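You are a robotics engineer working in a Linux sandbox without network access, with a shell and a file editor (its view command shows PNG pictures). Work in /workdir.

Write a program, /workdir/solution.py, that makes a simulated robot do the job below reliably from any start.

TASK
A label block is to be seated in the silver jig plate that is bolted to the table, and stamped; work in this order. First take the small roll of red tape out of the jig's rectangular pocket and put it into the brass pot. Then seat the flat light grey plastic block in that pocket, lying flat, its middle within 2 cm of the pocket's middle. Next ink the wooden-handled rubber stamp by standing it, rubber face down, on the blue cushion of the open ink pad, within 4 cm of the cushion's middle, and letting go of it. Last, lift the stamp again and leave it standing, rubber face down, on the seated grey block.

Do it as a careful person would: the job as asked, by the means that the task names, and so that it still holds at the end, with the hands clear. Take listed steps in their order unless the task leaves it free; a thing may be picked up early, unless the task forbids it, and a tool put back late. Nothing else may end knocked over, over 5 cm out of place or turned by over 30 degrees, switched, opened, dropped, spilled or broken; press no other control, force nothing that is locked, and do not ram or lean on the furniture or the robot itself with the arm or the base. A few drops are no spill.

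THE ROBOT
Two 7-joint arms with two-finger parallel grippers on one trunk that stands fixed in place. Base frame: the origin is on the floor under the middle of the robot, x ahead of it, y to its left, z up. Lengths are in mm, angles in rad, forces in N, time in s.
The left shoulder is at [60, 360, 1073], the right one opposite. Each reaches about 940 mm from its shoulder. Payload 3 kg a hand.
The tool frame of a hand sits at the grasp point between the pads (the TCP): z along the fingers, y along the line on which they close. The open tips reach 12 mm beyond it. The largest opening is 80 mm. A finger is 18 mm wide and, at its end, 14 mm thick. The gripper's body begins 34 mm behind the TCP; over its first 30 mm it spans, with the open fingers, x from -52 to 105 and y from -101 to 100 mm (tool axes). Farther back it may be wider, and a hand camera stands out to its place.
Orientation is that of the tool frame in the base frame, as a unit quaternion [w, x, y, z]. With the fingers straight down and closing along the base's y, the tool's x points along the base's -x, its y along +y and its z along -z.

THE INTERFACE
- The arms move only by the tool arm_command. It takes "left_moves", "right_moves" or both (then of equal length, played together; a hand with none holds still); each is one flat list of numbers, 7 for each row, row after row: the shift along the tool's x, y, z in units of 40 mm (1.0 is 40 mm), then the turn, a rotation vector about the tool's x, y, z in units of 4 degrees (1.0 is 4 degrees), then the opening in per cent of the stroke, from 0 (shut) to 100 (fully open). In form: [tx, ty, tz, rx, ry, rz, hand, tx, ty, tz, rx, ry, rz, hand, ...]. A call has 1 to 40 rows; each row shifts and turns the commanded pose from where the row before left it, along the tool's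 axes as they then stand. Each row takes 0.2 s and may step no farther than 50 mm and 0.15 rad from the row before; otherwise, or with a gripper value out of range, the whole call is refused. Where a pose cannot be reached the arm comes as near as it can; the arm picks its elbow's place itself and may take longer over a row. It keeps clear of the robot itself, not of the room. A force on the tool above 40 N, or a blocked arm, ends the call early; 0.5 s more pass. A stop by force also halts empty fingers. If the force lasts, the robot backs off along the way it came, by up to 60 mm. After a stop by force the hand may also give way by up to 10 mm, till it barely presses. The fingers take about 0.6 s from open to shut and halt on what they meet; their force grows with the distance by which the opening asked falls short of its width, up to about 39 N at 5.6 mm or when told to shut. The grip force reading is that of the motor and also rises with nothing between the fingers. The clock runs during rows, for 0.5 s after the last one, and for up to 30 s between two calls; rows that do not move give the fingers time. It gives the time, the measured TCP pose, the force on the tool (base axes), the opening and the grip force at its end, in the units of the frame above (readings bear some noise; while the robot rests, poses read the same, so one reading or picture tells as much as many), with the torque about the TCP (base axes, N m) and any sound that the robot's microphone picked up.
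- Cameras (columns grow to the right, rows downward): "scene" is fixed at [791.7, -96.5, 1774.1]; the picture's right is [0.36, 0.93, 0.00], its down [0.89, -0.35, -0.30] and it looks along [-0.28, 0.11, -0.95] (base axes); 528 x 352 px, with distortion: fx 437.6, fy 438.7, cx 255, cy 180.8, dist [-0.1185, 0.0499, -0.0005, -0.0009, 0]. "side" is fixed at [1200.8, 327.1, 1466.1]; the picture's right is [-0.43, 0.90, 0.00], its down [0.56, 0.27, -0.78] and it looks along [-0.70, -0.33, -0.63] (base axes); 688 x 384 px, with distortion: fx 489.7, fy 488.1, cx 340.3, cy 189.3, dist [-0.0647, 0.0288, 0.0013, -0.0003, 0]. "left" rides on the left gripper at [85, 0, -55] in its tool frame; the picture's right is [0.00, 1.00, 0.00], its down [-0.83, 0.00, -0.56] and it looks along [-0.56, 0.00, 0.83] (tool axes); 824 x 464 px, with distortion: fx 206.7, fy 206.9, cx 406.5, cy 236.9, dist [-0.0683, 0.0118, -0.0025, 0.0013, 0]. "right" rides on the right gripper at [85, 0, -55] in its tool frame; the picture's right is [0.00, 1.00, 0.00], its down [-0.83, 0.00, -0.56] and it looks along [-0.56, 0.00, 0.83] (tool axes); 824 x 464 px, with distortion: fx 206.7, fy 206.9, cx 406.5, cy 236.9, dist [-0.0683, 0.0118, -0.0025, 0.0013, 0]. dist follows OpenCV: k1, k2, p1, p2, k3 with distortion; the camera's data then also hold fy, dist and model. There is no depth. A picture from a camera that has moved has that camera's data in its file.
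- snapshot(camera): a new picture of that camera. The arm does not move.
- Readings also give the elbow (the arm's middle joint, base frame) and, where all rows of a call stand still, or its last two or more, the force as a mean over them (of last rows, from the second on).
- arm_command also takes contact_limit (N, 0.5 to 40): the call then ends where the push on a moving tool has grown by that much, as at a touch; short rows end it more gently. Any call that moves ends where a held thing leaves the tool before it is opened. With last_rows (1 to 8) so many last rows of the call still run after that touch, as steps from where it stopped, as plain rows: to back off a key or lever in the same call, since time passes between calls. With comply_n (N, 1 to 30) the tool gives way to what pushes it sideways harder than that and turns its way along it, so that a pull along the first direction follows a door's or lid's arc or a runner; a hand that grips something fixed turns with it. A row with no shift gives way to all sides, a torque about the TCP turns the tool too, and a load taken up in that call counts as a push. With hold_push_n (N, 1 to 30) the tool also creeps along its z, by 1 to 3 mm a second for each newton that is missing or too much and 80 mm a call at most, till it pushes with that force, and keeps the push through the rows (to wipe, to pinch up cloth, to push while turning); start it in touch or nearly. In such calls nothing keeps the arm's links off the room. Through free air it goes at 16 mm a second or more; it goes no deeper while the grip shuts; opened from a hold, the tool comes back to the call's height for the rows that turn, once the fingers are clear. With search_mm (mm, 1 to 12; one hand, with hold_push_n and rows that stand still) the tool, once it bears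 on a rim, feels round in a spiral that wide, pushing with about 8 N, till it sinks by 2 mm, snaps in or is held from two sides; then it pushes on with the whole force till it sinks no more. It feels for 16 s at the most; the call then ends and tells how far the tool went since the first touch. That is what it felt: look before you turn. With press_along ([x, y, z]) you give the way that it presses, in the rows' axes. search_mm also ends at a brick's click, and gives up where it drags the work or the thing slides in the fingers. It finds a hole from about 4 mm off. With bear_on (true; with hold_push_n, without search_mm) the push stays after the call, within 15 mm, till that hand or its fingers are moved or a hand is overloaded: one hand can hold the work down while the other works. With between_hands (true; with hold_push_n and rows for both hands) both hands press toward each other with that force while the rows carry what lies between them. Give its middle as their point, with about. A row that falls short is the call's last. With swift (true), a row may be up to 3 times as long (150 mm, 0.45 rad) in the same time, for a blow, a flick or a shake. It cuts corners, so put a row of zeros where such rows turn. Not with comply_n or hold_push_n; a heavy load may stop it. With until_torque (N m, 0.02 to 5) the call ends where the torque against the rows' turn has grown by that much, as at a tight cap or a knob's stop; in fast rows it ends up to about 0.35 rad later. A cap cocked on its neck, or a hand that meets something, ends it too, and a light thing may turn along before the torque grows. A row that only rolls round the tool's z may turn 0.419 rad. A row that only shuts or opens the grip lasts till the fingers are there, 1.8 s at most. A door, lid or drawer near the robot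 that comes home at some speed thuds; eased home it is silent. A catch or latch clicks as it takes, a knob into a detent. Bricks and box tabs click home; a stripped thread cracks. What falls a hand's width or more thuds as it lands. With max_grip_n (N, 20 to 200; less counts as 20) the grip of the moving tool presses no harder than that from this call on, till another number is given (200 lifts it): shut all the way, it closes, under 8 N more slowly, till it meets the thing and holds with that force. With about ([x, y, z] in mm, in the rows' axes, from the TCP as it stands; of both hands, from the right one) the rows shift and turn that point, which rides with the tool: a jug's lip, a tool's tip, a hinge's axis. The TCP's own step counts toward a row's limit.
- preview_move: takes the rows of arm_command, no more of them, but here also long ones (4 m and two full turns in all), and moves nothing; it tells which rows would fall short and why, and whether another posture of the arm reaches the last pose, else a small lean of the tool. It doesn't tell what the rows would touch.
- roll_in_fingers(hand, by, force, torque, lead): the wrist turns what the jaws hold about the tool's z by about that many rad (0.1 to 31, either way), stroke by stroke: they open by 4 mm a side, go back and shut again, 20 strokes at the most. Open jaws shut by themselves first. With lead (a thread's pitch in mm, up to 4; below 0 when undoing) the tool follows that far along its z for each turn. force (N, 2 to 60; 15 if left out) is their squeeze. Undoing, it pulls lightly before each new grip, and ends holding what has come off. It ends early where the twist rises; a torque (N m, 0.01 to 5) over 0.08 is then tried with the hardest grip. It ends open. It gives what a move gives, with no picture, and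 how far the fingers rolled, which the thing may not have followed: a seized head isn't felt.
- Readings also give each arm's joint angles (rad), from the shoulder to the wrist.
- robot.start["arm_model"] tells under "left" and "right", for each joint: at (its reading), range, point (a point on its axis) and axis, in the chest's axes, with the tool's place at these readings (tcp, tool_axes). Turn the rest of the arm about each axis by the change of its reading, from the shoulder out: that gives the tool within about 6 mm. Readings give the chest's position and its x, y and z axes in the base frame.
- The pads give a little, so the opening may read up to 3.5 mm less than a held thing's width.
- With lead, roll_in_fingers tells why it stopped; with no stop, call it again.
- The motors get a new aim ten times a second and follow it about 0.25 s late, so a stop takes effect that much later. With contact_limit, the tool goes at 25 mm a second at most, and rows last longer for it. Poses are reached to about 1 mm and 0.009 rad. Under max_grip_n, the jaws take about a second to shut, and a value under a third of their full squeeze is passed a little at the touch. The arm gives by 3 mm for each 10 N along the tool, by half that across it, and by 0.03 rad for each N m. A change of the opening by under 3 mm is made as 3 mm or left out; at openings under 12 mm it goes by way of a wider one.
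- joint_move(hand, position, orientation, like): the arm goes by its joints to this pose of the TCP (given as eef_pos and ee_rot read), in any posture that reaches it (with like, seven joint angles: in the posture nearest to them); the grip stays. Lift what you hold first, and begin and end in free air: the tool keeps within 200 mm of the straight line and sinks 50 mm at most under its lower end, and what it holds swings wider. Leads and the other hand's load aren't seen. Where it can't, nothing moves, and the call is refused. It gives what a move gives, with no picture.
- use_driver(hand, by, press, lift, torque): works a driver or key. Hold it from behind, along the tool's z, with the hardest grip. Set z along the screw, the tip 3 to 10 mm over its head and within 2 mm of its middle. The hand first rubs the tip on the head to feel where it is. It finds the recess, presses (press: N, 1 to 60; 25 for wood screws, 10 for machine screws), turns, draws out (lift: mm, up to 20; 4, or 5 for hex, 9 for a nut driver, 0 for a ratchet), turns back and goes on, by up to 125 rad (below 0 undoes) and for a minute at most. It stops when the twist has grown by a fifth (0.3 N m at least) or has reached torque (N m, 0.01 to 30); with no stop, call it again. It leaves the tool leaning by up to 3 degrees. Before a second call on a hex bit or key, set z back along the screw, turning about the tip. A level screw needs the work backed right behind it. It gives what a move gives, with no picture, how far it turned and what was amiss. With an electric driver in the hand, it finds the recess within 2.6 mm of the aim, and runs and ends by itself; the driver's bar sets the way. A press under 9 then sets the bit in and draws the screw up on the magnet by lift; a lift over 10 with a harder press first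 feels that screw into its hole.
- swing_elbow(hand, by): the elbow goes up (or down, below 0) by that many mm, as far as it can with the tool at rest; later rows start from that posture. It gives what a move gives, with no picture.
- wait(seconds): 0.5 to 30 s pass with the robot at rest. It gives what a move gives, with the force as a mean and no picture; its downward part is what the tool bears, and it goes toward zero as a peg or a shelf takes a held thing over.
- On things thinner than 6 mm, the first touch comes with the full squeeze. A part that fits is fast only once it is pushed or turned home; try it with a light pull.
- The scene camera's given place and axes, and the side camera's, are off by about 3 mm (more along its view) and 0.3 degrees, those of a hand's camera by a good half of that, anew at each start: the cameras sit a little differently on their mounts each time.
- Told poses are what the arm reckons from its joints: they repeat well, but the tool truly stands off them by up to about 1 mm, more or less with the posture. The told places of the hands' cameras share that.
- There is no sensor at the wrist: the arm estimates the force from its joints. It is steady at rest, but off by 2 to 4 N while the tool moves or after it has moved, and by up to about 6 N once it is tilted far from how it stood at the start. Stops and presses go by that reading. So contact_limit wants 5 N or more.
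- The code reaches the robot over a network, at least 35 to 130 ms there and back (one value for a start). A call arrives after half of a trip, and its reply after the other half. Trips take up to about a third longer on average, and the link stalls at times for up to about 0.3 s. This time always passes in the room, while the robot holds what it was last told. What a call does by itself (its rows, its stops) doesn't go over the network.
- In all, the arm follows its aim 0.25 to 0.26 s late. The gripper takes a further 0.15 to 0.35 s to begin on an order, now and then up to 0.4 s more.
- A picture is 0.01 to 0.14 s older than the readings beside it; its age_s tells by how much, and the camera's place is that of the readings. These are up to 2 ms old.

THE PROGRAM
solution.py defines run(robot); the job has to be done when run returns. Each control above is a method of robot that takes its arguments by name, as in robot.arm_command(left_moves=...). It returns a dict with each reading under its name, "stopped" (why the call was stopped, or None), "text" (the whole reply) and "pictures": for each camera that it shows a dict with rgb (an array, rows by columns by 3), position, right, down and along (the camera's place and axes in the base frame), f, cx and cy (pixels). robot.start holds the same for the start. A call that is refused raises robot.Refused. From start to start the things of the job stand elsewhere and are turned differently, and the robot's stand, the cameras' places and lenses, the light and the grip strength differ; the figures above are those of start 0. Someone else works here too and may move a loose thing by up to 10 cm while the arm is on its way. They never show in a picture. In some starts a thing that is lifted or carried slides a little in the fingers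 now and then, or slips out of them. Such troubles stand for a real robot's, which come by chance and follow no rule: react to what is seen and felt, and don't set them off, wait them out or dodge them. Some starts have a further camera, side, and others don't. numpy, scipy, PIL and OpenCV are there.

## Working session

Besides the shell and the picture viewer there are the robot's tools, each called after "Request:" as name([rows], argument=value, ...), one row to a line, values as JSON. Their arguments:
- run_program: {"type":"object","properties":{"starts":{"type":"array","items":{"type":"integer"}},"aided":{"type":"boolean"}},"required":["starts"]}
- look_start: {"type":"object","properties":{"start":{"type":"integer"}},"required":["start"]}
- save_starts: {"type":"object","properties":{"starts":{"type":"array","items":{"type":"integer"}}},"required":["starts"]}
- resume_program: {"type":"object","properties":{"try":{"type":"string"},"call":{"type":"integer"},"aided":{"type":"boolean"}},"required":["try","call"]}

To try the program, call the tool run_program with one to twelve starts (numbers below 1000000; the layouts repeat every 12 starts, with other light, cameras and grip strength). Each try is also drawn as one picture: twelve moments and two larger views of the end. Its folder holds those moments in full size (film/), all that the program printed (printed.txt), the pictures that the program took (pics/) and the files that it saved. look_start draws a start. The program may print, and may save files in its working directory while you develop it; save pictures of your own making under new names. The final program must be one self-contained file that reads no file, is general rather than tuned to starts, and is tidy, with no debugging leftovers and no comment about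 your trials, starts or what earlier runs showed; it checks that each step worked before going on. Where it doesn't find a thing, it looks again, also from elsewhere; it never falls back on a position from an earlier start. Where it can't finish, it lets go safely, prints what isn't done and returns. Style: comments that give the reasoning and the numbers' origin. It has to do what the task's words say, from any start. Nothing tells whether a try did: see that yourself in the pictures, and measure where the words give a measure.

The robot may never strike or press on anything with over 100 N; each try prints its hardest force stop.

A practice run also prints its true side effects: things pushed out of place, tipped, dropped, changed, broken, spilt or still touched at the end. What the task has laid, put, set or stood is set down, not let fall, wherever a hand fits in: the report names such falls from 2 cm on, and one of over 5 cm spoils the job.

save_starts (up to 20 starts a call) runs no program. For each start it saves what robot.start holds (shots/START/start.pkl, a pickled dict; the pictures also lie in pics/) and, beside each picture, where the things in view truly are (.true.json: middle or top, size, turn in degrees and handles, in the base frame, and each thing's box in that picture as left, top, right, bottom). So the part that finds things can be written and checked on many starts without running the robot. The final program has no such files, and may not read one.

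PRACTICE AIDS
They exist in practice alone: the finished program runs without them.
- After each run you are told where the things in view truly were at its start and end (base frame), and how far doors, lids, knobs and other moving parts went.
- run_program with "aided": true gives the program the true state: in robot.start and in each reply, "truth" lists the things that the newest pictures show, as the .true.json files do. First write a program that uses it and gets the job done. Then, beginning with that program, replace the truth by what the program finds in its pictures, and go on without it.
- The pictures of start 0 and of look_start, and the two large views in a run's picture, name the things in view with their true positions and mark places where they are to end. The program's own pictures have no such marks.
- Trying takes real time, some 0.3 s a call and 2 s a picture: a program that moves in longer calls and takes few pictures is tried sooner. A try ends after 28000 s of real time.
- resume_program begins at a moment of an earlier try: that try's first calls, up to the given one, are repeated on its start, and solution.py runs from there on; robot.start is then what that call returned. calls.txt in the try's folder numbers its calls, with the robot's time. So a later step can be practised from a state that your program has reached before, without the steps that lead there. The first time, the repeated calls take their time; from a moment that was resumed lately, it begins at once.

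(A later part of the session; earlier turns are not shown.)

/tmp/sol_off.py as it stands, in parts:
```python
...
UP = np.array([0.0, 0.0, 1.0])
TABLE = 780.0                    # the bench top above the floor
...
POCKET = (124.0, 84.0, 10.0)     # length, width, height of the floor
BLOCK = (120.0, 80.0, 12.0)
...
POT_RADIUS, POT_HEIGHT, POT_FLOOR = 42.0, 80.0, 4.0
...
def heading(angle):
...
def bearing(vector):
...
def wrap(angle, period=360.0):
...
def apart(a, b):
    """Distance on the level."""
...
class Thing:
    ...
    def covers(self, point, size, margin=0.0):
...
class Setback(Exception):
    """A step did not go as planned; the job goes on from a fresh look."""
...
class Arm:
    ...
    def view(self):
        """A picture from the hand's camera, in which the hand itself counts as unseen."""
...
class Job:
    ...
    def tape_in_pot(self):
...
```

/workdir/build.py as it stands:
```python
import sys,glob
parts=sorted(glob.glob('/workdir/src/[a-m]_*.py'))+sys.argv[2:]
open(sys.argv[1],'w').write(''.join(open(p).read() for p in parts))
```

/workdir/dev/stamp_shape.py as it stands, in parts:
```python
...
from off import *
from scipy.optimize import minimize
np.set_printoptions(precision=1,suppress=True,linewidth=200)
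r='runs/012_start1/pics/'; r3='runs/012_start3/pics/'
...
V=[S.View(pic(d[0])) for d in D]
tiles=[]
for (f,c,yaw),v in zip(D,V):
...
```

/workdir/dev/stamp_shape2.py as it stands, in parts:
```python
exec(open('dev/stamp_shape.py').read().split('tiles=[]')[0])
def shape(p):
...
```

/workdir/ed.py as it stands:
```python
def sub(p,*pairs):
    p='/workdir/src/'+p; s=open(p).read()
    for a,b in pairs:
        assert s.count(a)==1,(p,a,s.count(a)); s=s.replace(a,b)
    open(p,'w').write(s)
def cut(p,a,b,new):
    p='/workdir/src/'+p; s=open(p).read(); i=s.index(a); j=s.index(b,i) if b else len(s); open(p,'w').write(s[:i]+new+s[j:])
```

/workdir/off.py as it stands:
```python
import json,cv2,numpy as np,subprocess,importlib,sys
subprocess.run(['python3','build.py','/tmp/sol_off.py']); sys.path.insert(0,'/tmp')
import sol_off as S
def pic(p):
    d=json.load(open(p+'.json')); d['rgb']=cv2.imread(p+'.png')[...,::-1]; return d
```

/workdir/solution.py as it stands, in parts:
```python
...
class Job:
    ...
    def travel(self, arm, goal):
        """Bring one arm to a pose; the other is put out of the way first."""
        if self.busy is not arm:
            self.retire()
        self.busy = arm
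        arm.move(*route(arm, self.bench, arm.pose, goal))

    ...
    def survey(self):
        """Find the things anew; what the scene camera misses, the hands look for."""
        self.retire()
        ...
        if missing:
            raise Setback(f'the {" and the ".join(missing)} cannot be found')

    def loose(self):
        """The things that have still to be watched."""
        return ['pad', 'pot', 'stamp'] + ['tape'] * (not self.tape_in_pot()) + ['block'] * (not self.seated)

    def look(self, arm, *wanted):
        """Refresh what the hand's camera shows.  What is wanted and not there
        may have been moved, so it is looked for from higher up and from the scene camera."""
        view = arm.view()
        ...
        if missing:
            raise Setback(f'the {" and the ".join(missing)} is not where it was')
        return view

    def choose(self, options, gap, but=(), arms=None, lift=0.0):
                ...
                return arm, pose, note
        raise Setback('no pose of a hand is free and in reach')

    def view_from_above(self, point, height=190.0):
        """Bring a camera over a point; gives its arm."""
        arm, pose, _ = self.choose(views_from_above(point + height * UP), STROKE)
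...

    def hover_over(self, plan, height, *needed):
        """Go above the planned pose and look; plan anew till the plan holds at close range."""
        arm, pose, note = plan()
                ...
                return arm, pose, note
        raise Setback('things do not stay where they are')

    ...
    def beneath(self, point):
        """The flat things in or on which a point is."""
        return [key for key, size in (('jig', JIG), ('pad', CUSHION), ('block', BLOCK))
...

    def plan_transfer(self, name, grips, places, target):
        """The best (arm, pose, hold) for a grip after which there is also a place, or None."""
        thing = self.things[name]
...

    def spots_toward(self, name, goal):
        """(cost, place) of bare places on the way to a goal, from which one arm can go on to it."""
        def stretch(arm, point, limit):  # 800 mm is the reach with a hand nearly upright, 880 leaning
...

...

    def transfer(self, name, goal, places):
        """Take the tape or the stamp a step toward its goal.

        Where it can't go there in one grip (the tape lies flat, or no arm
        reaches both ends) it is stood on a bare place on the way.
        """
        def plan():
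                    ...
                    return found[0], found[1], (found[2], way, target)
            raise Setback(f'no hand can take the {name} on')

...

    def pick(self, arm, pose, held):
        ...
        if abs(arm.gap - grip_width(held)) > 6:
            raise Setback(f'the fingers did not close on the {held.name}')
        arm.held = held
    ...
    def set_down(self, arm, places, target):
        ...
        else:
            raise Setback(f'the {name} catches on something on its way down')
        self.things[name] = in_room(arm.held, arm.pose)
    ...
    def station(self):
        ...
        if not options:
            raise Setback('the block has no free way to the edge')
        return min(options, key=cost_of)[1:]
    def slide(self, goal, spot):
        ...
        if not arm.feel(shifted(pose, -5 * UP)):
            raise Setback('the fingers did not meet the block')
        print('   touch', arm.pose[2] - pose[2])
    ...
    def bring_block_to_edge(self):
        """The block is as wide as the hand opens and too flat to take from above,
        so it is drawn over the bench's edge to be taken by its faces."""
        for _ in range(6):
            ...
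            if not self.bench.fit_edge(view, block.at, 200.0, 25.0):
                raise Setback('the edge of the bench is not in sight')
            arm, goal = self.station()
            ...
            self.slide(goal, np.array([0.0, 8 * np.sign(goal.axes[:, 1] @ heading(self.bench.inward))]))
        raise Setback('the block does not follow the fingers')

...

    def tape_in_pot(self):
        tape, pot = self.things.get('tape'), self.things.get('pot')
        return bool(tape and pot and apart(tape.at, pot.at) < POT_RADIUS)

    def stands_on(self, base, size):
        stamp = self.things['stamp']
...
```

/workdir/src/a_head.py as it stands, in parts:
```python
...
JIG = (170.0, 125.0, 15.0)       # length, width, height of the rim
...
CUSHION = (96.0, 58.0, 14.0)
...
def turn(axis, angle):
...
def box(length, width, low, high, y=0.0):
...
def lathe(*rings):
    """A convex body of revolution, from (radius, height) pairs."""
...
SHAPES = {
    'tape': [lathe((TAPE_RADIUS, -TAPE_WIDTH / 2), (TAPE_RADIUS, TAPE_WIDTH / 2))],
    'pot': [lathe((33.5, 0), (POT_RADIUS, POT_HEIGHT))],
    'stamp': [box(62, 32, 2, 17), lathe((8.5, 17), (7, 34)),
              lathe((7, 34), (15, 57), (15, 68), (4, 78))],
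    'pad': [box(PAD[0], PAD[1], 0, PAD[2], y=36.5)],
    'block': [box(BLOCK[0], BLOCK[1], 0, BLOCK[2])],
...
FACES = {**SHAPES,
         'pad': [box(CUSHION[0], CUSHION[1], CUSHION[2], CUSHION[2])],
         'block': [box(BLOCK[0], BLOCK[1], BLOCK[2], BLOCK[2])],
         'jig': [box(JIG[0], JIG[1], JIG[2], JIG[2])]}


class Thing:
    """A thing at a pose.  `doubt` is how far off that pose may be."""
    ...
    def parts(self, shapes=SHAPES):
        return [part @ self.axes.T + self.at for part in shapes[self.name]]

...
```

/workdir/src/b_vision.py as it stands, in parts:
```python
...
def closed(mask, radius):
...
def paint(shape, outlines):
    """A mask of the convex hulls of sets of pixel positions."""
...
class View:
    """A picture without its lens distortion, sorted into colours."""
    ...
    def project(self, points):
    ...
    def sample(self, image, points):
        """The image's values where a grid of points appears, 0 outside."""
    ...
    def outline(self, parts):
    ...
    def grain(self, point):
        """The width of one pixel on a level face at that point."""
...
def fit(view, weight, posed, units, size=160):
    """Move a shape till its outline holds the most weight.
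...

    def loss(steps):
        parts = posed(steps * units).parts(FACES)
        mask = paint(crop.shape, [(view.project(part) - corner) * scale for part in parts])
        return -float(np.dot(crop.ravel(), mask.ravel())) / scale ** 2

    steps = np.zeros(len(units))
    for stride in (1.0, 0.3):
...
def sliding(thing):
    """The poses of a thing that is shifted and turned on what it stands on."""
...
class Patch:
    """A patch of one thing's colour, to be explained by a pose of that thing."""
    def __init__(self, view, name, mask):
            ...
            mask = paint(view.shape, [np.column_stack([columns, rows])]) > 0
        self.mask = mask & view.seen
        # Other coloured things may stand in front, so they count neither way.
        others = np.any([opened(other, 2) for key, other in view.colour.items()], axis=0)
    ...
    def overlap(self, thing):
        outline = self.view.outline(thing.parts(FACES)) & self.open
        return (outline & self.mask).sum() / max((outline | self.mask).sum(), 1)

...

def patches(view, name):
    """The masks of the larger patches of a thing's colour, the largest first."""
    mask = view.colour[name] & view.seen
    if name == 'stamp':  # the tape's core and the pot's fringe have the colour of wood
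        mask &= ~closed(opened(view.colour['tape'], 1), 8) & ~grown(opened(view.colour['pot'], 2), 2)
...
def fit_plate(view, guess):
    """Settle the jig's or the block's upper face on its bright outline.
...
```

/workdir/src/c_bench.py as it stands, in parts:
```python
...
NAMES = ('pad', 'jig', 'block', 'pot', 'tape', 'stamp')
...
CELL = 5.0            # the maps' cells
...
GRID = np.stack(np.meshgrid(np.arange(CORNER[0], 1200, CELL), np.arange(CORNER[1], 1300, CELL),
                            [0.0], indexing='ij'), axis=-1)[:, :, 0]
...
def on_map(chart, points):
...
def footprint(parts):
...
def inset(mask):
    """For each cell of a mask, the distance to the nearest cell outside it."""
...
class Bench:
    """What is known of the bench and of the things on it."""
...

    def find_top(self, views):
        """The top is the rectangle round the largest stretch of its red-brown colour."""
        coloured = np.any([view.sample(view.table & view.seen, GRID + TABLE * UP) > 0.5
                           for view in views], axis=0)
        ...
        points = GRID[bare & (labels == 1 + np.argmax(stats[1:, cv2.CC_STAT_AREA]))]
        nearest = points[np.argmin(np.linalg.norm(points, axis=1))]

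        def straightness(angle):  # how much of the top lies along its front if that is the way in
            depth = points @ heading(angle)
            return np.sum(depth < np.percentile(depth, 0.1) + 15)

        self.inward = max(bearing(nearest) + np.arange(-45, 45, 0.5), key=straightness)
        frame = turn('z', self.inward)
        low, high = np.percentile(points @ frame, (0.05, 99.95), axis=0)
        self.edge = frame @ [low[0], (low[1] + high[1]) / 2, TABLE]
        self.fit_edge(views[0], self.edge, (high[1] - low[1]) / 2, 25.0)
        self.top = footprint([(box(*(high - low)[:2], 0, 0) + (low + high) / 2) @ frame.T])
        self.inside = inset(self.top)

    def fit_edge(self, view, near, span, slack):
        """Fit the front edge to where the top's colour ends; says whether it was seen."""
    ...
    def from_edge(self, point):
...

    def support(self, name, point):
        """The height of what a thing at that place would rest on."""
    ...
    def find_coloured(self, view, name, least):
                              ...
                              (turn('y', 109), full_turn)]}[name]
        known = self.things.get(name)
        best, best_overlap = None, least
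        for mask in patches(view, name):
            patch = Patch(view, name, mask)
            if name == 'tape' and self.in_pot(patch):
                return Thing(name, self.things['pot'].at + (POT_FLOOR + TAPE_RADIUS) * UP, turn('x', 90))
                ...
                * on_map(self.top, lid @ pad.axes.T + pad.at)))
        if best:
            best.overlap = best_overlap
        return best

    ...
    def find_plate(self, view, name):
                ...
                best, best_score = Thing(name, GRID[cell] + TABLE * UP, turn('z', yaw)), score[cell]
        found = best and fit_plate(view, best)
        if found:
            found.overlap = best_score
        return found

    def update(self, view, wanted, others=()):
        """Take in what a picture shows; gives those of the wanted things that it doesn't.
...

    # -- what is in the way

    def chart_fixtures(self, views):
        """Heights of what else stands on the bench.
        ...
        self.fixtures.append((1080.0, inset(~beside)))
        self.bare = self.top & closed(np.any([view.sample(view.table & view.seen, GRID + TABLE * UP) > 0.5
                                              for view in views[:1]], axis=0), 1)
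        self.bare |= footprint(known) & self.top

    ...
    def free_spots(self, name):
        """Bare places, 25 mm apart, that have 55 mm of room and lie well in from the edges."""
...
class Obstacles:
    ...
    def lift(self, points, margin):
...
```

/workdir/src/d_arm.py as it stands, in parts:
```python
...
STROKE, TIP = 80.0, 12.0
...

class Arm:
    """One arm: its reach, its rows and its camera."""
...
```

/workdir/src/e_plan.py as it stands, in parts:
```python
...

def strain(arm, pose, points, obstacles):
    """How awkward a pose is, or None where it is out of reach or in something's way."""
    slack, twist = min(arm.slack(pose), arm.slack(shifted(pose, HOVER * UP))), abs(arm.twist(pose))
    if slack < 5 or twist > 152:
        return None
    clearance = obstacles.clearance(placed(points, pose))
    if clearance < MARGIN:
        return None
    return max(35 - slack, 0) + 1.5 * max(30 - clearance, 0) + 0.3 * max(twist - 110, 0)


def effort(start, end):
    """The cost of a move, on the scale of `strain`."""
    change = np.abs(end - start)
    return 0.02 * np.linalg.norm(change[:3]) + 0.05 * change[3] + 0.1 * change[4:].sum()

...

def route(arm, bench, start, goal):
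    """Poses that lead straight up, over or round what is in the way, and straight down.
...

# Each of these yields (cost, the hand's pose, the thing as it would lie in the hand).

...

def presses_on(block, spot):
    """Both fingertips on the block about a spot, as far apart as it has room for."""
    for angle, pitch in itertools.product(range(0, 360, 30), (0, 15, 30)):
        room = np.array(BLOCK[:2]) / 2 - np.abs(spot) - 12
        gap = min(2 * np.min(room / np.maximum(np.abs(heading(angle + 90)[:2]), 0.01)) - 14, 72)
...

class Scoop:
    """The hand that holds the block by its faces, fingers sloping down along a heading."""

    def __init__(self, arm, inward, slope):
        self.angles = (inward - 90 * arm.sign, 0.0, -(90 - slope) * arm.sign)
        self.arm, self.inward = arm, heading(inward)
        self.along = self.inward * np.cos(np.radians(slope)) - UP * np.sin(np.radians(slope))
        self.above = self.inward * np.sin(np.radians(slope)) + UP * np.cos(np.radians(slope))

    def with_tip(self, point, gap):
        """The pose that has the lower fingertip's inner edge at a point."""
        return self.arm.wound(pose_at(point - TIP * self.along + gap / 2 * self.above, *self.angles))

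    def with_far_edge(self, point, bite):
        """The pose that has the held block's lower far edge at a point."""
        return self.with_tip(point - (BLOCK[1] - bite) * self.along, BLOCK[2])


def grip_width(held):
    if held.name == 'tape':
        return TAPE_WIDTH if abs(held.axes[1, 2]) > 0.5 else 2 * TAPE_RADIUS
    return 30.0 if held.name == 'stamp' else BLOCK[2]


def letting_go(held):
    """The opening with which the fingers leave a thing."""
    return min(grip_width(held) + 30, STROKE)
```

```bash
cd /workdir && python3 - <<'E'
from ed import sub,cut
sub('a_head.py',
("""    'stamp': [box(62, 32, 2, 17), lathe((8.5, 17), (7, 34)),
              lathe((7, 34), (15, 57), (15, 68), (4, 78))],
""","""    'stamp': [box(62, 32, 0, 17), lathe((6.5, 16), (6.5, 34)),
              lathe((6.5, 34), (13.5, 53), (15.5, 60), (12, 71), (2, 76))],
"""),
("""         'pad': [box(CUSHION[0]""","""         'stamp': [box(60, 29, 12, 16), *SHAPES['stamp'][1:]],
         'pad': [box(CUSHION[0]"""),
("""         'jig': [box(JIG[0], JIG[1], JIG[2], JIG[2])]}
""","""         'jig': [box(JIG[0], JIG[1], JIG[2], JIG[2])]}
# These may show the thing's colour or not: one side of the stamp bears a grey label.
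FRINGES = {'stamp': [box(61, 31, 4, 16)]}
"""),
("for part in shapes[self.name]]","for part in shapes.get(self.name, ())]"),
("from scipy.optimize import minimize\n","from scipy.ndimage import binary_fill_holes\nfrom scipy.optimize import minimize\n"))
sub('b_vision.py',
("""    def loss(steps):
        parts = posed(steps * units).parts(FACES)
        mask = paint(crop.shape, [(view.project(part) - corner) * scale for part in parts])
        return -float(np.dot(crop.ravel(), mask.ravel())) / scale ** 2
""","""    def loss(steps):
        thing = posed(steps * units)
        face, fringe = [paint(crop.shape, [(view.project(part) - corner) * scale for part in parts])
                        for parts in (thing.parts(FACES), thing.parts(FRINGES))]
        return -float(np.dot(crop.ravel(), (face | fringe & (crop > 0)).ravel())) / scale ** 2
"""),
("""        self.mask = mask & view.seen
""","""        self.mask = binary_fill_holes(mask) & view.seen
"""),
("""        outline = self.view.outline(thing.parts(FACES)) & self.open
        return (outline & self.mask).sum()""","""        outline = (self.view.outline(thing.parts(FACES)) & self.open
                   | self.view.outline(thing.parts(FRINGES)) & self.mask)
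        return (outline & self.mask).sum()"""))
E
cat > dev/stamp_test.py <<'E'
exec(open('dev/stamp_shape.py').read().split('tiles=[]')[0])
import time
for (f,c,yaw),v in zip(D,V):
    th=S.Thing('stamp',np.array(c)-39*S.UP,S.turn('z',yaw))
    ex=v.outline(th.parts()); p=S.Patch(v,'stamp',max(S.patches(v,'stamp'),key=lambda m:(m&ex).sum()))
    g,_=S.fit(v,p.weight,S.sliding(S.Thing('stamp',th.at+[3,-3,0],S.turn('z',yaw+8))),np.array([6.,6,10]))
    y=v.axes[0]; x=np.cross(y,S.UP); knob=th.at+60*S.UP
    def posed(ch):
        R=S.Rotation.from_rotvec(y*np.radians(ch[2])).as_matrix(); return S.Thing('stamp',knob+R@(th.at-knob)+ch[0]*x+ch[1]*S.UP+[2,1,0],R@th.axes)
    h,_=S.fit(v,p.weight,posed,np.array([3.,3,8]))
    print(f[-14:],'slide',g.at-th.at,round(g.yaw-yaw,1),'q %.2f'%p.overlap(g),'| hand',h.at-th.at,'tilt %.1f'%np.degrees(np.arccos(h.axes[2,2])),'q %.2f %.2f'%(p.overlap(h),p.overlap(posed([0,0,0]))))
E
python3 dev/stamp_test.py; cat t_scene.py
```

```text
/pics/130_left slide [2.2 1.4 0. ] 0.7 q 0.93 | hand [-0.4  0.3  3.2] tilt 0.4 q 0.94 0.93
/pics/140_left slide [ 1.8 -1.3  0. ] -0.7 q 0.91 | hand [ 1.8 -2.  -1.2] tilt 1.7 q 0.94 0.89
/pics/209_left slide [2.9 0.8 0. ] -0.1 q 0.94 | hand [ 0.3 -0.4 -1.1] tilt 1.4 q 0.94 0.93
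/pics/219_left slide [ 1.2 -0.4  0. ] 1.1 q 0.92 | hand [ 1.1  0.1 -1.9] tilt 2.8 q 0.92 0.90
/pics/229_left slide [ 2.6 -2.   0. ] 3.8 q 0.88 | hand [ 4.1 -2.9 -2.3] tilt 1.3 q 0.89 0.85
pics/165_right slide [1.5 1.7 0. ] 2.7 q 0.90 | hand [ 0.9  5.1 -6.2] tilt 1.2 q 0.92 0.89
pics/175_right slide [1.1 0.7 0. ] 1.5 q 0.88 | hand [ 2.   1.2 -0.7] tilt 1.0 q 0.87 0.87
/pics/200_left slide [2.  0.2 0. ] 1.7 q 0.97 | hand [2.3 1.2 0.3] tilt 0.5 q 0.96 0.95
import sys,time,os; os.system('python3 build.py /tmp/sol.py'); sys.path.insert(0,'/tmp')
from sol import *; import data
np.set_printoptions(precision=1,suppress=True,linewidth=200)
TN={'tape':'tape','pot':'pot','stamp':'stamp','pad':'cushion','block':'block','jig':'jig'}
for s in ([int(a) for a in sys.argv[1:]] or data.starts()):
    st=data.start(s); T=data.truth_of(s); t0=time.time()
    v=View(st['pictures']['scene']); b=Bench(); b.find_top([v])
    out=f"{s:6d} n{wrap(b.inward-T['jig'][3]-90):5.1f} e{b.from_edge(T['jig'][:3])-110:5.1f}"
    for n in ('pad','jig','block','pot','tape','stamp'):
        th=b.find_plate(v,n) if n in('jig','block') else b.find_coloured(v,n)
        if th is None: out+=f' |{n} ---- MISS ----'; continue
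        b.things[n]=th; t=T[TN[n]]
        out+=f" |{n} {apart(th.at,t):4.1f}"+(f" {wrap(th.yaw-t[3],360 if n=='pad' else 180):4.0f}" if n not in('pot','tape') else '')+f" {th.overlap:.2f}"+('' if th.upright else ' LYING')
    print(out,f'{time.time()-t0:.1f}s')
```

```bash
cd /workdir && cp -r src dev/src_v1 && python3 - <<'E'
from ed import sub,cut
cut('d_arm.py','class Arm:',None,'''class Chain:
    """The joints of one arm, from the robot's own model of it.

    The arm places its elbow by the least change of its joints at each step.
    Doing the same here foretells where its wrist and forearm will be.
    """

    THICKNESS = 58.0  # the radius of the forearm and the wrist

    def __init__(self, start, side):
        model, chest = start['arm_model'][side], np.array(start['chest axes'])
        self.points = np.vstack([model['point'], model['tcp']]) @ chest + start['chest position']
        self.axes = np.array(model['axis']) @ chest
        self.tool = (np.array(model['tool_axes']) @ chest).T
        self.at = np.array(model['at'])
        self.low, self.high = np.array(model['range']).T

    def frames(self, joints):
        """The places of the seven joints and the TCP, the joints' axes, and the tool's."""
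        turns = Rotation.from_rotvec(self.axes * (joints - self.at)[:, None]).as_matrix()
        turns = np.array(list(itertools.accumulate(turns, np.matmul)))
        links = np.einsum('nij,nj->ni', turns, np.diff(self.points, axis=0))
        return (np.cumsum([self.points[0], *links], axis=0),
                np.einsum('nij,nj->ni', turns, self.axes), turns[-1] @ self.tool)

    def elbow(self, joints):
        return self.frames(joints)[0][3]

    def clearance(self, joints, obstacles):
        """Of the forearm and the wrist, where the forearm bulges 70 mm along the sixth joint's axis."""
        points, axes, tool = self.frames(joints)
        forearm = np.linspace(points[5], points[3], 5)
        balls = np.vstack([forearm, forearm[:2] + 70 * axes[5], forearm[:2] - 70 * axes[5],
                           points[7] - 207 * tool[:, 2]])
        return obstacles.clearance(balls) - self.THICKNESS

    def solve(self, joints, pose):
        """Joint angles near these for a pose nearby, or None."""
        goal = axes_of(pose)
        for _ in range(6):
            points, axes, tool = self.frames(joints)
            error = np.append((pose[:3] - points[7]) / 1000, Rotation.from_matrix(goal @ tool.T).as_rotvec())
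            if np.abs(error).max() < 0.002:
                return joints
            rates = np.hstack([np.cross(axes, points[7] - points[:7]) / 1000, axes])
            joints = joints + rates @ np.linalg.solve(rates.T @ rates + 1e-5 * np.eye(6), error)
        return None

    def follow(self, joints, poses, obstacles=None):
        """The joint angles at the end of a path that begins at these; None if on the
        way a joint meets its stop or has to whip round, or a link comes within 12 mm of something."""
        least = min(12.0, self.clearance(joints, obstacles) - 3) if obstacles else None
        for start, end in zip(poses, poses[1:]):
            for pose in between(start, end, 40.0, 10.0):
                last, joints = joints, self.solve(joints, pose)
                if (joints is None or np.abs(joints - last).max() > 0.6
                        or (joints < np.minimum(self.low + 0.05, last - 0.01)).any()
                        or (joints > np.maximum(self.high - 0.05, last + 0.01)).any()
                        or obstacles and self.clearance(joints, obstacles) < least):
                    return None
        return joints


class Arm:
    """One arm: its reach, its rows and its camera."""

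    def __init__(self, robot, side):
        self.robot, self.side, self.reading = robot, side, robot.start
        self.sign = 1 if side == 'left' else -1
        self.chain = Chain(robot.start, side)
        self.shoulder = self.chain.points[0]
        self.opening = STROKE
        self.held = None   # the thing in the fingers, in the tool's frame
        self.shunned = []  # poses that it has failed to get to

    @property
    def gap(self):
        return self.reading[self.side + '_finger_gap']

    @property
    def joints(self):
        return np.array(self.reading[self.side + '_joint angles'])

    @property
    def pose(self):
        w, x, y, z = self.reading[self.side + '_ee_rot']
        return self.wound(pose_of(self.reading[self.side + '_eef_pos'],
                                  Rotation.from_quat([x, y, z, w]).as_matrix()))

    # -- what it can do

    def twist(self, pose):
        """The last joint's turn from the middle of its range, which is 164 degrees each way."""
        return wrap(pose[3] - bearing(pose[:3] - self.shoulder) + 45 * self.sign)

    def wound(self, pose):
        """The same pose, its yaw counted so that no move passes the last joint's stop."""
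        middle = bearing(pose[:3] - self.shoulder) - 45 * self.sign
        return pose_at(pose[:3], middle + self.twist(pose), *pose[4:])

    def wrist(self, pose):
        """By the arm's model it lies 207 mm behind the TCP and 88 to the side, about toward the shoulder."""
        along = axes_of(pose)[:, 2]
        behind = pose[:3] - 207 * along
        side = self.shoulder - behind
        side -= along * (side @ along)
        return behind + 88 * side / np.linalg.norm(side)

    def slack(self, pose):
        """The reach to spare: the wrist gets from 230 to 719 mm from the shoulder."""
        distance = np.linalg.norm(self.wrist(pose) - self.shoulder)
        return min(719 - distance, distance - 230)

    def posture(self, pose):
        """Joint angles for a pose with the elbow up, or None."""
        swing = np.radians(bearing(pose[:3] - self.shoulder)) * self.chain.axes[0, 2]
        spin = (self.chain.low[6] + self.chain.high[6]) / 2 + np.radians(self.twist(pose)) * self.sign
        joints = np.array([swing, 0.3, 0.0, 1.9, 0.0, np.pi - 2.2, spin])  # half stretched, fingers down
        points, _, tool = self.chain.frames(joints)
        return self.chain.follow(joints, [pose_at(points[7], self.wound(pose)[3]), self.wound(pose)])

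    def could_follow(self, poses, obstacles):
        """Whether it gets through these poses if it begins with its elbow up."""
        joints = self.posture(poses[0])
        return (joints is not None and self.chain.clearance(joints, obstacles) > 12
                and self.chain.follow(joints, poses, obstacles) is not None)

    def keeps_posture(self, path):
        """Whether going on from here along the path ends with the elbow still up."""
        joints, best = self.chain.follow(self.joints, [self.pose, *path]), self.posture(path[-1])
        return (joints is not None and best is not None and np.abs(joints - best).max() < 1.0
                and np.linalg.norm(self.chain.elbow(joints) - self.chain.elbow(best)) < 60)

    def aloft(self, pose):
        """A pose above this one, well within reach, from which a move by the joints is safe:
        it may sink 50 mm, the hand reaches 105 lower, and all on the bench is under 925."""
        offset = pose[:3] - 207 * axes_of(pose)[:, 2] - self.shoulder
        distance = np.hypot(*offset[:2])
        shift = (np.clip(distance, 380, 640) - distance) * heading(bearing(offset))
        return self.wound(shifted(pose, shift + max(1090 - pose[2], 0) * UP))

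    # -- moving

    def rows(self, poses, step, angle):
        rows, last = [], self.pose
        for target in poses:
            for pose in between(last, target, step, angle):
                axes = axes_of(last)
                spin = Rotation.from_matrix(axes.T @ axes_of(pose)).as_rotvec(degrees=True)
                rows.append([*((pose - last)[:3] @ axes / 40), *(spin / 4), 100 * self.opening / STROKE])
                last = pose
        return rows

    def call(self, control, **arguments):
        try:
            return control(**arguments)
        except self.robot.Refused as refusal:
            raise Setback(f'the {self.side} arm refused: {refusal}') from refusal

    def fail(self, pose, reason):
        self.shunned.append(pose)
        raise Setback(f'the {self.side} arm does not get through: {reason}')

    def preview(self, path):
        """Ask the robot, which also knows its own body, before setting out."""
        rows = self.rows([*path[:-1:max(len(path) // 12, 1)], path[-1]], 300.0, 45.0)
        text = self.call(self.robot.preview_move, **{self.side + '_moves': np.ravel(rows).tolist()})['text']
        if 'fall short' in text:
            self.fail(path[-1], text)

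    def send(self, rows, **options):
        """Play the rows; gives the reason if they were cut short."""
        for first in range(0, len(rows), 40):
            moves = {self.side + '_moves': np.ravel(rows[first:first + 40]).tolist()}
            self.reading = self.call(self.robot.arm_command, **moves, **options)
            if self.reading['stopped']:
                break
        stopped = self.reading['stopped']
        if self.held and ('left the tool' in (stopped or '') or self.gap < 4):
            name, self.held = self.held.name, None
            raise Setback(f'the {name} slipped out of the fingers')
        return stopped

    def move(self, *poses, step=45.0, angle=7.0):
        """Go through the poses in free air."""
        stopped = self.send(self.rows(poses, step, angle))
        miss = self.pose - poses[-1]
        if stopped or np.linalg.norm(miss[:3]) > 8 or np.abs(wrap(miss[3:])).max() > 4:
            self.fail(poses[-1], stopped or 'it fell short')

    def feel(self, pose, force=6.0):
        """Go slowly toward a pose; says whether the hand touched something on the way."""
        stopped = self.send(self.rows([pose], 4.0, 2.0), contact_limit=force)
        if stopped and 'blocked' in stopped:
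            self.fail(pose, stopped)
        return bool(stopped)

    def swing(self, pose):
        """Go to a pose by the joints, which also puts the elbow up."""
        joints = self.posture(pose)
        if joints is None:
            self.fail(pose, 'no posture reaches there')
        x, y, z, w = Rotation.from_matrix(axes_of(pose)).as_quat().tolist()
        self.reading = self.call(self.robot.joint_move, hand=self.side, position=pose[:3].tolist(),
                                 orientation=[w, x, y, z], like=joints.tolist())
        if self.reading['stopped']:
            self.fail(pose, self.reading['stopped'])

    def set_gap(self, opening):
        self.opening = opening
        self.send([[0.0] * 6 + [100 * opening / STROKE]])

    # -- looking

    def view(self):
        """A picture from the hand's camera, in which the hand itself counts as unseen."""
        picture = self.robot.snapshot(camera=self.side)['pictures'][self.side]
        own = finger_parts(self.gap) + [lattice((-28, 15), (-101, 101), (-34, -50))]
        return View(picture, [placed(part, self.pose) for part in own])

    def check_hold(self, view):
        """See how the tape or the stamp lies in the fingers now: between the flat
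        pads it can slide two ways and turn about the closing line."""
        pose, held = self.pose, self.held
        expected = view.outline(in_room(held, pose).parts())
        masks = [mask for mask in patches(view, held.name) if (mask & expected).any()]
        if not masks:
            return
        patch = Patch(view, held.name, max(masks, key=lambda mask: (mask & expected).sum()))

        def posed(change):
            tilt = turn('y', change[2] if len(change) > 2 else 0.0)
            return in_room(Thing(held.name, tilt @ held.at + [change[0], 0, change[1]], tilt @ held.axes), pose)

        round_about_pads = abs(held.axes[1, 2]) > 0.9 and held.name == 'tape'
        thing, _ = fit(view, patch.weight, posed, np.array([3.0, 3.0, 8.0][:3 - round_about_pads]))
        # The grip is known to 2 mm, as well as this fit, so only a plainly better pose replaces it.
        if patch.overlap(thing) > max(patch.overlap(in_room(held, pose)) + 0.06, 0.87):
            self.held = in_hand(thing, pose)
''')
sub('d_arm.py',("        points, _, tool = self.chain.frames(joints)\n        return self.chain.follow(joints, [pose_at(points[7], self.wound(pose)[3]), self.wound(pose)])",
"        pose = self.wound(pose)\n        return self.chain.follow(joints, [pose_at(self.chain.frames(joints)[0][7], pose[3]), pose])"))

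cut('e_plan.py','def strain(','def effort(','''def strain(arm, pose, points, obstacles):
    """How awkward a pose is, or None where it is out of reach or in something's way."""
    slack, twist = min(arm.slack(pose), arm.slack(shifted(pose, HOVER * UP))), abs(arm.twist(pose))
    if slack < 5 or twist > 152:
        return None
    wrist = arm.wrist(pose)  # with its bulge it takes 80 mm
    clearance = min(obstacles.clearance(placed(points, pose)),
                    obstacles.clearance(wrist[None]) - 80, wrist[2] - TABLE - 80)
    if clearance < MARGIN:
        return None
    failures = sum(apart(pose, other) < 40 and np.abs(wrap(pose - other)[3:]).max() < 25 for other in arm.shunned)
    return max(35 - slack, 0) + 1.5 * max(30 - clearance, 0) + 0.3 * max(twist - 110, 0) + 60 * failures


''')
cut('e_plan.py','def route(','# Each of these yields','''def paths(arm, bench, goal):
    """Ways to a pose over or round what stands between, the best first.

    A load is carried low, so that it takes no harm if it slips, and over the bench.
    """
    start, held, points = arm.pose, arm.held, hand_points(round(arm.gap))
    obstacles = bench.obstacles(but=[held.name] if held else [], with_top=True)
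    margin, detours = 25.0, [0]
    if held:
        points = np.vstack([points, *held.parts()])
        margin, detours = 15.0, [0, 50, -50, 100, -100, 160, -160]
    across = heading(bearing(goal - start) + 90)
    found = []
    for detour in detours:
        via = shifted((start + goal) / 2, detour * across)
        if detour and on_map(bench.inside, placed(held.at, via)) < 50:
            continue
        path = np.array([start, *between(start, via, 25.0, 7.0), *between(via, goal, 25.0, 7.0)])
        needed = np.array([pose[2] + obstacles.lift(placed(points, pose), margin) for pose in path])
        needed = np.max([needed, np.append(needed[1:], 0), np.append(0, needed[:-1])], axis=0)
        needed[[0, -1]] = np.maximum(needed[[0, -1]], (start[2], goal[2]))
        path[:, 2] = taut(np.maximum(needed, TABLE))
        found.append((3 * path[:, 2].mean() + 0.4 * (apart(start, via) + apart(via, goal)), [*path, goal]))
    return [path for _, path in sorted(found, key=cost_of)]


def route(arm, bench, goal, *beyond):
    """The best way that the arm can take from its present posture and go on from, or None."""
    obstacles = bench.obstacles(but=[arm.held.name] if arm.held else [], with_top=True)
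    return next((path for path in paths(arm, bench, goal)
                 if arm.chain.follow(arm.joints, [arm.pose, *path, *beyond], obstacles) is not None), None)


''')
cut('e_plan.py','class Scoop:','def grip_width','''class Scoop:
    """The hand as it holds the block by its faces.

    Its fingers point along a heading and slope down; `side` says whether its
    camera is to their left (1) or their right (-1).
    """

    OVERHANG = 26.0  # of the block's 80 mm: its middle stays 14 mm on the bench
    BITE = 19.0      # how far the lower finger reaches under it, 7 mm short of the bench

    def __init__(self, arm, side, forward, slope):
        self.arm, self.side, self.forward = arm, side, heading(forward)
        self.angles = (forward - 90 * side, 0.0, -(90 - slope) * side)
        self.along = self.forward * np.cos(np.radians(slope)) - UP * np.sin(np.radians(slope))
        self.above = self.forward * np.sin(np.radians(slope)) + UP * np.cos(np.radians(slope))

    def with_tip(self, point, gap):
        """The pose that has the lower fingertip's inner edge at a point."""
        return self.arm.wound(pose_at(point - TIP * self.along + gap / 2 * self.above, *self.angles))

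    def with_far_edge(self, point):
        """The pose that has the held block's lower far edge at a point."""
        return self.with_tip(point - (BLOCK[1] - self.BITE) * self.along, BLOCK[2])

    def taking(self, middle):
        """The way to a block at the edge with the jaws 40 mm open: down beside the bench, in
        with the lower tip 14 mm under the block, up till that tips it, and away with it."""
        far_edge = middle + BLOCK[1] / 2 * self.forward
        under = self.with_tip(far_edge - (BLOCK[1] - self.BITE) * self.forward - 14 * UP, 40.0)
        before, grip = shifted(under, -35 * self.along), self.with_far_edge(far_edge)
        return [shifted(before, 50 * UP - 10 * self.forward), shifted(before, -10 * self.forward), before,
                under, grip, shifted(grip, 25 * UP + 30 * self.forward)]

    def laying(self, middle):
        """The way to lay the block: down on its far edge; then, with the jaws 48 mm open, the
        lower fingertip lets the near edge down along an arc, and is drawn out from under it."""
        far_edge = middle + BLOCK[1] / 2 * self.forward
        down = self.with_far_edge(far_edge)
        arc = [self.with_tip(far_edge + reach * (np.sin(slope) * UP - np.cos(slope) * self.forward), 48.0)
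               for slope, reach in zip(np.radians([30, 20, 13, 11]), (66, 70, 74, 78))]
        return [shifted(down, 25 * UP), down, *arc, shifted(arc[-1], -18 * self.forward),
                shifted(arc[-1], 60 * UP - 28 * self.forward)]


''')
sub('c_bench.py',
("""        nearest = points[np.argmin(np.linalg.norm(points, axis=1))]

        def straightness(angle):  # how much of the top lies along its front if that is the way in
            depth = points @ heading(angle)
            return np.sum(depth < np.percentile(depth, 0.1) + 15)

        self.inward = max(bearing(nearest) + np.arange(-45, 45, 0.5), key=straightness)
        frame = turn('z', self.inward)
        low, high = np.percentile(points @ frame, (0.05, 99.95), axis=0)
        self.edge = frame @ [low[0], (low[1] + high[1]) / 2, TABLE]
        self.fit_edge(views[0], self.edge, (high[1] - low[1]) / 2, 25.0)
        self.top = footprint([(box(*(high - low)[:2], 0, 0) + (low + high) / 2) @ frame.T])
        self.inside = inset(self.top)
""","""        return GRID[bare & (labels == 1 + np.argmax(stats[1:, cv2.CC_STAT_AREA]))]

    def find_top(self, scene, others=()):
        \"\"\"The top is the rectangle round that stretch.  Its front edge is taken from the scene
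        camera, which is over the bench: from before it one also sees its front, in the same colour.\"\"\"
        points = self.stretch([scene])
        nearest = points[np.argmin(np.linalg.norm(points, axis=1))]

        def straightness(angle):  # how much of the top lies along its front if that is the way in
            depth = points @ heading(angle)
            return np.sum(depth < np.percentile(depth, 0.1) + 15)

        self.inward = max(bearing(nearest) + np.arange(-45, 45, 0.5), key=straightness)
        frame = turn('z', self.inward)
        low, high = np.percentile(points @ frame, (0.05, 99.95), axis=0)
        self.edge = frame @ [low[0], (low[1] + high[1]) / 2, TABLE]
        self.fit_edge(scene, self.edge, (high[1] - low[1]) / 2, 25.0)
        frame = turn('z', self.inward)
        low, high = np.percentile(self.stretch([scene, *others]) @ frame, (0.05, 99.95), axis=0)
        low[0] = self.edge @ frame[:, 0]
        self.top = footprint([(box(*(high - low)[:2], 0, 0) + (low + high) / 2) @ frame.T])
        self.inside = inset(self.top)
"""),
("""    def find_top(self, views):
        \"\"\"The top is the rectangle round the largest stretch of its red-brown colour.\"\"\"
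""","""    @staticmethod
    def stretch(views):
        \"\"\"The points of the largest stretch of the top's red-brown colour.\"\"\"
"""),
("""    def support(self, name, point):""","""    def tape_in_pot(self):
        tape, pot = self.things.get('tape'), self.things.get('pot')
        return bool(tape and pot and apart(tape.at, pot.at) < POT_RADIUS)

    def support(self, name, point):"""),
("""        for mask in patches(view, name):
            patch = Patch(view, name, mask)
""","""        # The tape in the pot hides much of the brass, so the two make one patch.
        for mask in patches(view, name, *['tape'] * (name == 'pot' and self.tape_in_pot())):
            patch = Patch(view, name, mask)
"""),
("""        if best:
            best.overlap = best_overlap
""",""),
("""        found = best and fit_plate(view, best)
        if found:
            found.overlap = best_score
        return found
""","""        return best and fit_plate(view, best)
"""))
cut('c_bench.py',"            known = self.things.get(name)\n            if thing:","    # -- what is in the way",'''            if not thing:
                missing += [name] * (name in wanted)
                continue
            thing.doubt = 2 + 4 * view.grain(thing.at)
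            known = self.things.get(name)
            moved = not known or apart(thing.at, known.at) > thing.doubt + known.doubt
            if name in wanted:  # a coarse sight that agrees with a fine one doesn't replace it
                take = moved or thing.upright != known.upright or thing.doubt < max(known.doubt, 10)
            else:
                take = known and moved and thing.upright == known.upright and thing.doubt < 15
            if take:
                self.things[name] = thing
        return missing

''')
sub('c_bench.py',
("    def chart_fixtures(self, views):","    def chart_fixtures(self, views, shoulders):"),
("""        self.bare = self.top & closed(np.any([view.sample(view.table & view.seen, GRID + TABLE * UP) > 0.5
                                              for view in views[:1]], axis=0), 1)
""","""        # The robot itself: each arm's column, and the beam that they stand on.
        self.fixtures += [(1150.0, inset(~footprint([lathe((110, 0)) + shoulder]))) for shoulder in shoulders]
        self.fixtures.append((745.0, inset(~footprint([box(420, 1100, 0, 0)]))))
        self.bare = self.top & closed(views[0].sample(views[0].table & views[0].seen, GRID + TABLE * UP) > 0.5, 1)
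"""))
sub('b_vision.py',
('''def patches(view, name):
    """The masks of the larger patches of a thing's colour, the largest first."""
    mask = view.colour[name] & view.seen
''','''def patches(view, name, *also):
    """The masks of the larger patches of a thing's colour, the largest first."""
    mask = np.any([view.colour[key] for key in (name, *also)], axis=0) & view.seen
'''))
E
cat > src/f_job.py <<'E'

# ---------------------------------------------------------------- the job

class Job:
    def __init__(self, robot):
        self.robot, self.bench = robot, Bench()
        self.things = self.bench.things
        self.arms = [Arm(robot, 'right'), Arm(robot, 'left')]
        self.busy = None  # the arm that is out over the bench
        self.seated = self.inked = False

    # -- getting about and looking

    def travel(self, arm, goal):
        """Bring one arm to a pose; the other is put out of the way first.

        Along straight paths the elbow drifts, down to the bench in the end,
        so where that would happen an empty hand goes by its joints, high up.
        """
        if self.busy is not arm:
            self.retire()
        self.busy = arm
        path = route(arm, self.bench, goal)
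        if not arm.held and not (path and arm.keeps_posture(path)):
            stopped = arm.send(arm.rows(paths(arm, self.bench, arm.aloft(arm.pose))[0], 45.0, 7.0))
            if arm.pose[2] < 1060:
                arm.fail(goal, stopped or 'it cannot rise')
            arm.swing(arm.aloft(goal))
            path = route(arm, self.bench, goal)
        if not path:
            arm.fail(goal, 'no way leads there')
        arm.preview(path)
        arm.move(*path)

    def retire(self):
        """The busy arm goes off to its own side, above the cabinet and out of the scene camera's way."""
        if self.busy:
            arm, inward = self.busy, self.bench.inward
            place = arm.shoulder + 400 * heading(inward + 42 * arm.sign)
            self.travel(arm, arm.wound(pose_at((place[0], place[1], 1150.0), inward + 20 * arm.sign)))
            self.busy = None

    def scene(self):
        return View(self.robot.snapshot(camera='scene')['pictures']['scene'])

    def begin(self):
        """Get the arms out of the picture, then chart the bench."""
        self.bench.find_top(self.scene())
        for self.busy in self.arms:
            self.retire()
        views = [self.scene()] + [arm.view() for arm in self.arms]
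        self.bench.find_top(views[0], views[1:])
        self.bench.update(views[0], NAMES)
        self.bench.chart_fixtures(views, [arm.shoulder for arm in self.arms])

    def survey(self):
        """Find the things anew; what the scene camera misses, the hands look for."""
        self.retire()
        bench = self.bench
        wanted = [name for name in NAMES if name not in self.things or name in self.loose()]
        missing = bench.update(self.scene(), wanted)
        left = heading(bench.inward + 90)
        middle = bench.edge - left * (bench.edge @ left) + 130 * heading(bench.inward)
        places = [self.things[name].at for name in (*missing, 'pot', 'jig') if name in self.things]
        for place in places + [middle + offset * left for offset in (0, 250, -250, 500, -500)]:
            if missing and on_map(bench.top, place):
                with contextlib.suppress(Setback):
                    missing = bench.update(self.view_from_above((*place[:2], TABLE), 240.0).view(), missing)
        if missing:
            raise Setback(f'the {" and the ".join(missing)} cannot be found')

    def loose(self):
        """The things that have still to be watched."""
        return ['pad', 'pot', 'tape', 'stamp'] + ['block'] * (not self.seated)

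    def look(self, arm, *wanted):
        """Refresh what the hand's camera shows.  What is wanted and not there
        may have been moved, so it is looked for by the scene camera and from higher up."""
        view = arm.view()
        others = ['pad', 'pot', 'stamp'] + ['tape'] * (not self.bench.tape_in_pot())
        if arm.held:
            others = [name for name in others if name != arm.held.name]
            arm.check_hold(view)
        missing = self.bench.update(view, wanted, others)
        if missing:
            missing = self.bench.update(self.scene(), missing)
        if missing and arm.slack(shifted(arm.pose, 70 * UP)) > 5:
            arm.move(shifted(arm.pose, 70 * UP))
            view = arm.view()
            missing = self.bench.update(view, missing)
        if missing:
            raise Setback(f'the {" and the ".join(missing)} is not where it was')
        return view

    def choose(self, options, gap, but=(), arms=None, lift=0.0, then=lambda pose, note: []):
        """The cheapest (arm, pose, note) that an arm gets down to from `lift` above it, and on from."""
        obstacles, options = self.bench.obstacles(but), list(options)
        all_round = self.bench.obstacles(but, with_top=True)
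        found = [(cost, arm, pose, note) for arm in arms or self.arms
                 for cost, pose, note in ranked(arm, arm.pose, options, gap, obstacles, spread=40.0)]
        for _, arm, pose, note in sorted(found, key=cost_of)[:30]:
            poses = [shifted(pose, lift * UP), pose, *then(pose, note)]
            if route(arm, self.bench, *poses) if arm.held else arm.could_follow(poses, all_round):
                return arm, pose, note
        raise Setback('no pose of a hand is free and in reach')

    def view_from_above(self, point, height=190.0):
        """Bring a camera over a point; gives its arm."""
        arm, pose, _ = self.choose(views_from_above(point + height * UP), STROKE)
        self.travel(arm, pose)
        return arm

    def hover_over(self, plan, height, *needed):
        """Go above the planned pose and look; plan anew till the plan holds at close range."""
        arm, pose, note = plan()
        for _ in range(4):
            self.travel(arm, shifted(pose, height * UP))
            self.look(arm, *needed)
            last, (arm, pose, note) = arm, plan()
            change = shifted(pose, height * UP) - arm.pose
            if arm is last and np.linalg.norm(change[:3]) < 20 and np.abs(change[3:]).max() < 10:
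                arm.move(shifted(pose, height * UP))
                return arm, pose, note
        raise Setback('things do not stay where they are')

    # -- the tape and the stamp: picking up and setting down

    def beneath(self, point):
        """The flat things in or on which a point is."""
        return [key for key, size in (('jig', JIG), ('pad', CUSHION), ('block', BLOCK))
                if self.things[key].covers(point, size)]

    def plan_transfer(self, name, grips, places, target):
        """The best (arm, pose, hold) for a grip after which there is also a place, or None."""
        thing = self.things[name]
        here = self.bench.obstacles(but=[name, *self.beneath(thing.at)])
        there = self.bench.obstacles(but=[name, *target])
        plans, best = [], np.inf
        for arm in self.arms:
            for cost, pose, held in ranked(arm, arm.pose, grips(thing), STROKE, here, spread=np.inf):
                if cost > best + 10:
                    break
                for extra, end, _ in ranked(arm, pose, places(held), letting_go(held), there)[:4]:
                    best = min(best, cost + extra)
                    plans.append((cost + extra, arm, pose, held, end))
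        all_round = self.bench.obstacles(but=[name], with_top=True)
        for _, arm, pose, held, end in sorted(plans, key=cost_of)[:80]:
            above, above_end = shifted(pose, HOVER * UP), shifted(end, HOVER * UP)
            if arm.could_follow([above, pose, above, above_end, end], all_round):
                return arm, pose, held
        return None

    def spots_toward(self, name, goal):
        """(cost, place) of bare places on the way to a goal, from which one arm can go on to it."""
        def stretch(arm, point, limit):  # 800 mm is the reach with a hand nearly upright, 880 leaning
            distance = apart(arm.shoulder, point)
            return 0.1 * max(distance - limit + 100, 0) + 100 * (distance > limit)

        start = self.things[name].at
        spots = [(0.05 * (apart(spot, start) + apart(spot, goal))
                  + min(stretch(arm, spot, 850) + stretch(arm, goal, 800 if name == 'tape' else 880)
                        for arm in self.arms), spot) for spot in self.bench.free_spots(name)]
        return sorted(spots, key=cost_of)[:40]

    def transfer(self, name, goal, places):
        """Take the tape or the stamp a step toward its goal.

        Where it can't go there in one grip (the tape lies flat, or no arm
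        reaches both ends) it is stood on a bare place on the way.
        """
        def plan():
            thing, at = self.things[name], self.things[goal].at
            spots = self.spots_toward(name, at)
            if name == 'tape':
                grips = grips_on_flat_tape if thing.upright else grips_on_standing_tape
                ways = [(places, [goal])] * (not thing.upright)
                ways.append((lambda held: places_on_edge(held, spots), []))
            else:
                grips = grips_on_standing_stamp if thing.upright else grips_on_lying_stamp
                ways = [(places, self.beneath(at)), (lambda held: places_on_bench(held, spots), [])]
            for way, target in ways:
                found = self.plan_transfer(name, grips, way, target)
                if found:
                    return found[0], found[1], (found[2], way, target)
            raise Setback(f'no hand can take the {name} on')

        arm, pose, (held, way, target) = self.hover_over(plan, HOVER, name)
        self.pick(arm, pose, held)
        self.set_down(arm, way, target)
        self.look(arm, name)

    def pick(self, arm, pose, held):
        arm.set_gap(STROKE if grip_width(held) > 25 else 60.0)
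        if arm.feel(pose, 10.0):
            arm.fail(pose, f'it met something on its way down to the {held.name}')
        arm.set_gap(0.0)
        if abs(arm.gap - grip_width(held)) > 6:
            arm.set_gap(STROKE)
            raise Setback(f'the fingers did not close on the {held.name}')
        arm.held = held
        arm.move(shifted(arm.pose, 20 * UP), step=10.0)

    def set_down(self, arm, places, target):
        name = arm.held.name
        # Over the pot the tape has to clear the rim; elsewhere it is kept close to where it goes.
        height = POT_HEIGHT + 12 if 'pot' in target else 25.0
        needed = [key for key in target if key in ('pot', 'pad')]

        def plan():
            return self.choose(places(arm.held), letting_go(arm.held), [name, *target], [arm], height)

        for _ in range(3):
            _, pose, _ = self.hover_over(plan, height, *needed)
            arm.feel(shifted(pose, -6 * UP))
            if arm.pose[2] < pose[2] + 7:
                break
            arm.shunned.append(pose)
            arm.move(shifted(pose, height * UP), step=15.0)
        else:
            raise Setback(f'the {name} catches on something on its way down')
        held, arm.held = arm.held, None
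        self.things[name] = in_room(held, arm.pose)
        self.things[name].doubt = 8.0
        arm.set_gap(arm.gap + 7 if 'pot' in target else letting_go(held))
        arm.move(shifted(arm.pose, max(height, HOVER) * UP), step=15.0)

    # -- the block

    def ways_into_pocket(self):
        """(cost, hand, poses) for laying the block in, from before the jig or from behind it.

        From behind, the gripper's body hangs over the bench and not past its edge, so it leans more steeply.
        """
        jig, obstacles = self.things['jig'], self.bench.obstacles(but=['block'], with_top=True)
        forward = self.bench.inward + wrap(jig.yaw + 90 - self.bench.inward, 180)
        for arm, side, (cost, about, slope) in itertools.product(self.arms, (1, -1), ((0, 0, 45), (30, 180, 55))):
            hand = Scoop(arm, side, forward + about, slope)
            # The pocket is 4 mm wider than the block: its far edge goes down 3.5 mm from the wall.
            poses = hand.laying(jig.at + POCKET[2] * UP - 1.5 * hand.forward)
            if (min(obstacles.clearance(placed(HAND, pose)) for pose in poses) > 5
                    and arm.could_follow(poses, obstacles)):
                yield cost + 10 * (side != arm.sign) + max(40 - arm.slack(poses[0]), 0), hand, poses

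    def slides_to(self, goal, obstacles):
        """The first leg of a free way for the block: straight, or else along the edge first.  Or None."""
        block, left = self.things['block'], heading(self.bench.inward + 90)
        corner = Thing('block', block.at + left * ((goal.at - block.at) @ left), goal.axes)
        face = lattice(np.linspace(-60, 60, 9), np.linspace(-40, 40, 5), [0.0])

        def room(start, end):
            return [obstacles.clearance(face @ turn('z', start.yaw + share * wrap(end.yaw - start.yaw)).T
                                        + (start.at + share * (end.at - start.at)) * (1, 1, 0))
                    for share in np.linspace(0, 1, 9)]

        for legs in ([block, goal], [block, corner, goal]):
            rooms = [value for start, end in zip(legs, legs[1:]) for value in room(start, end)]
            if rooms[-1] > 0 and min(rooms) >= min(rooms[0], 10) - CELL - 0.5:  # no tighter than it lies now
                return max(12 - rooms[-1], 0) + 10 * len(legs), legs[1]
        return None

    def station(self):
        """Where on the front edge the block is to overhang, so that one arm gets it from there into the
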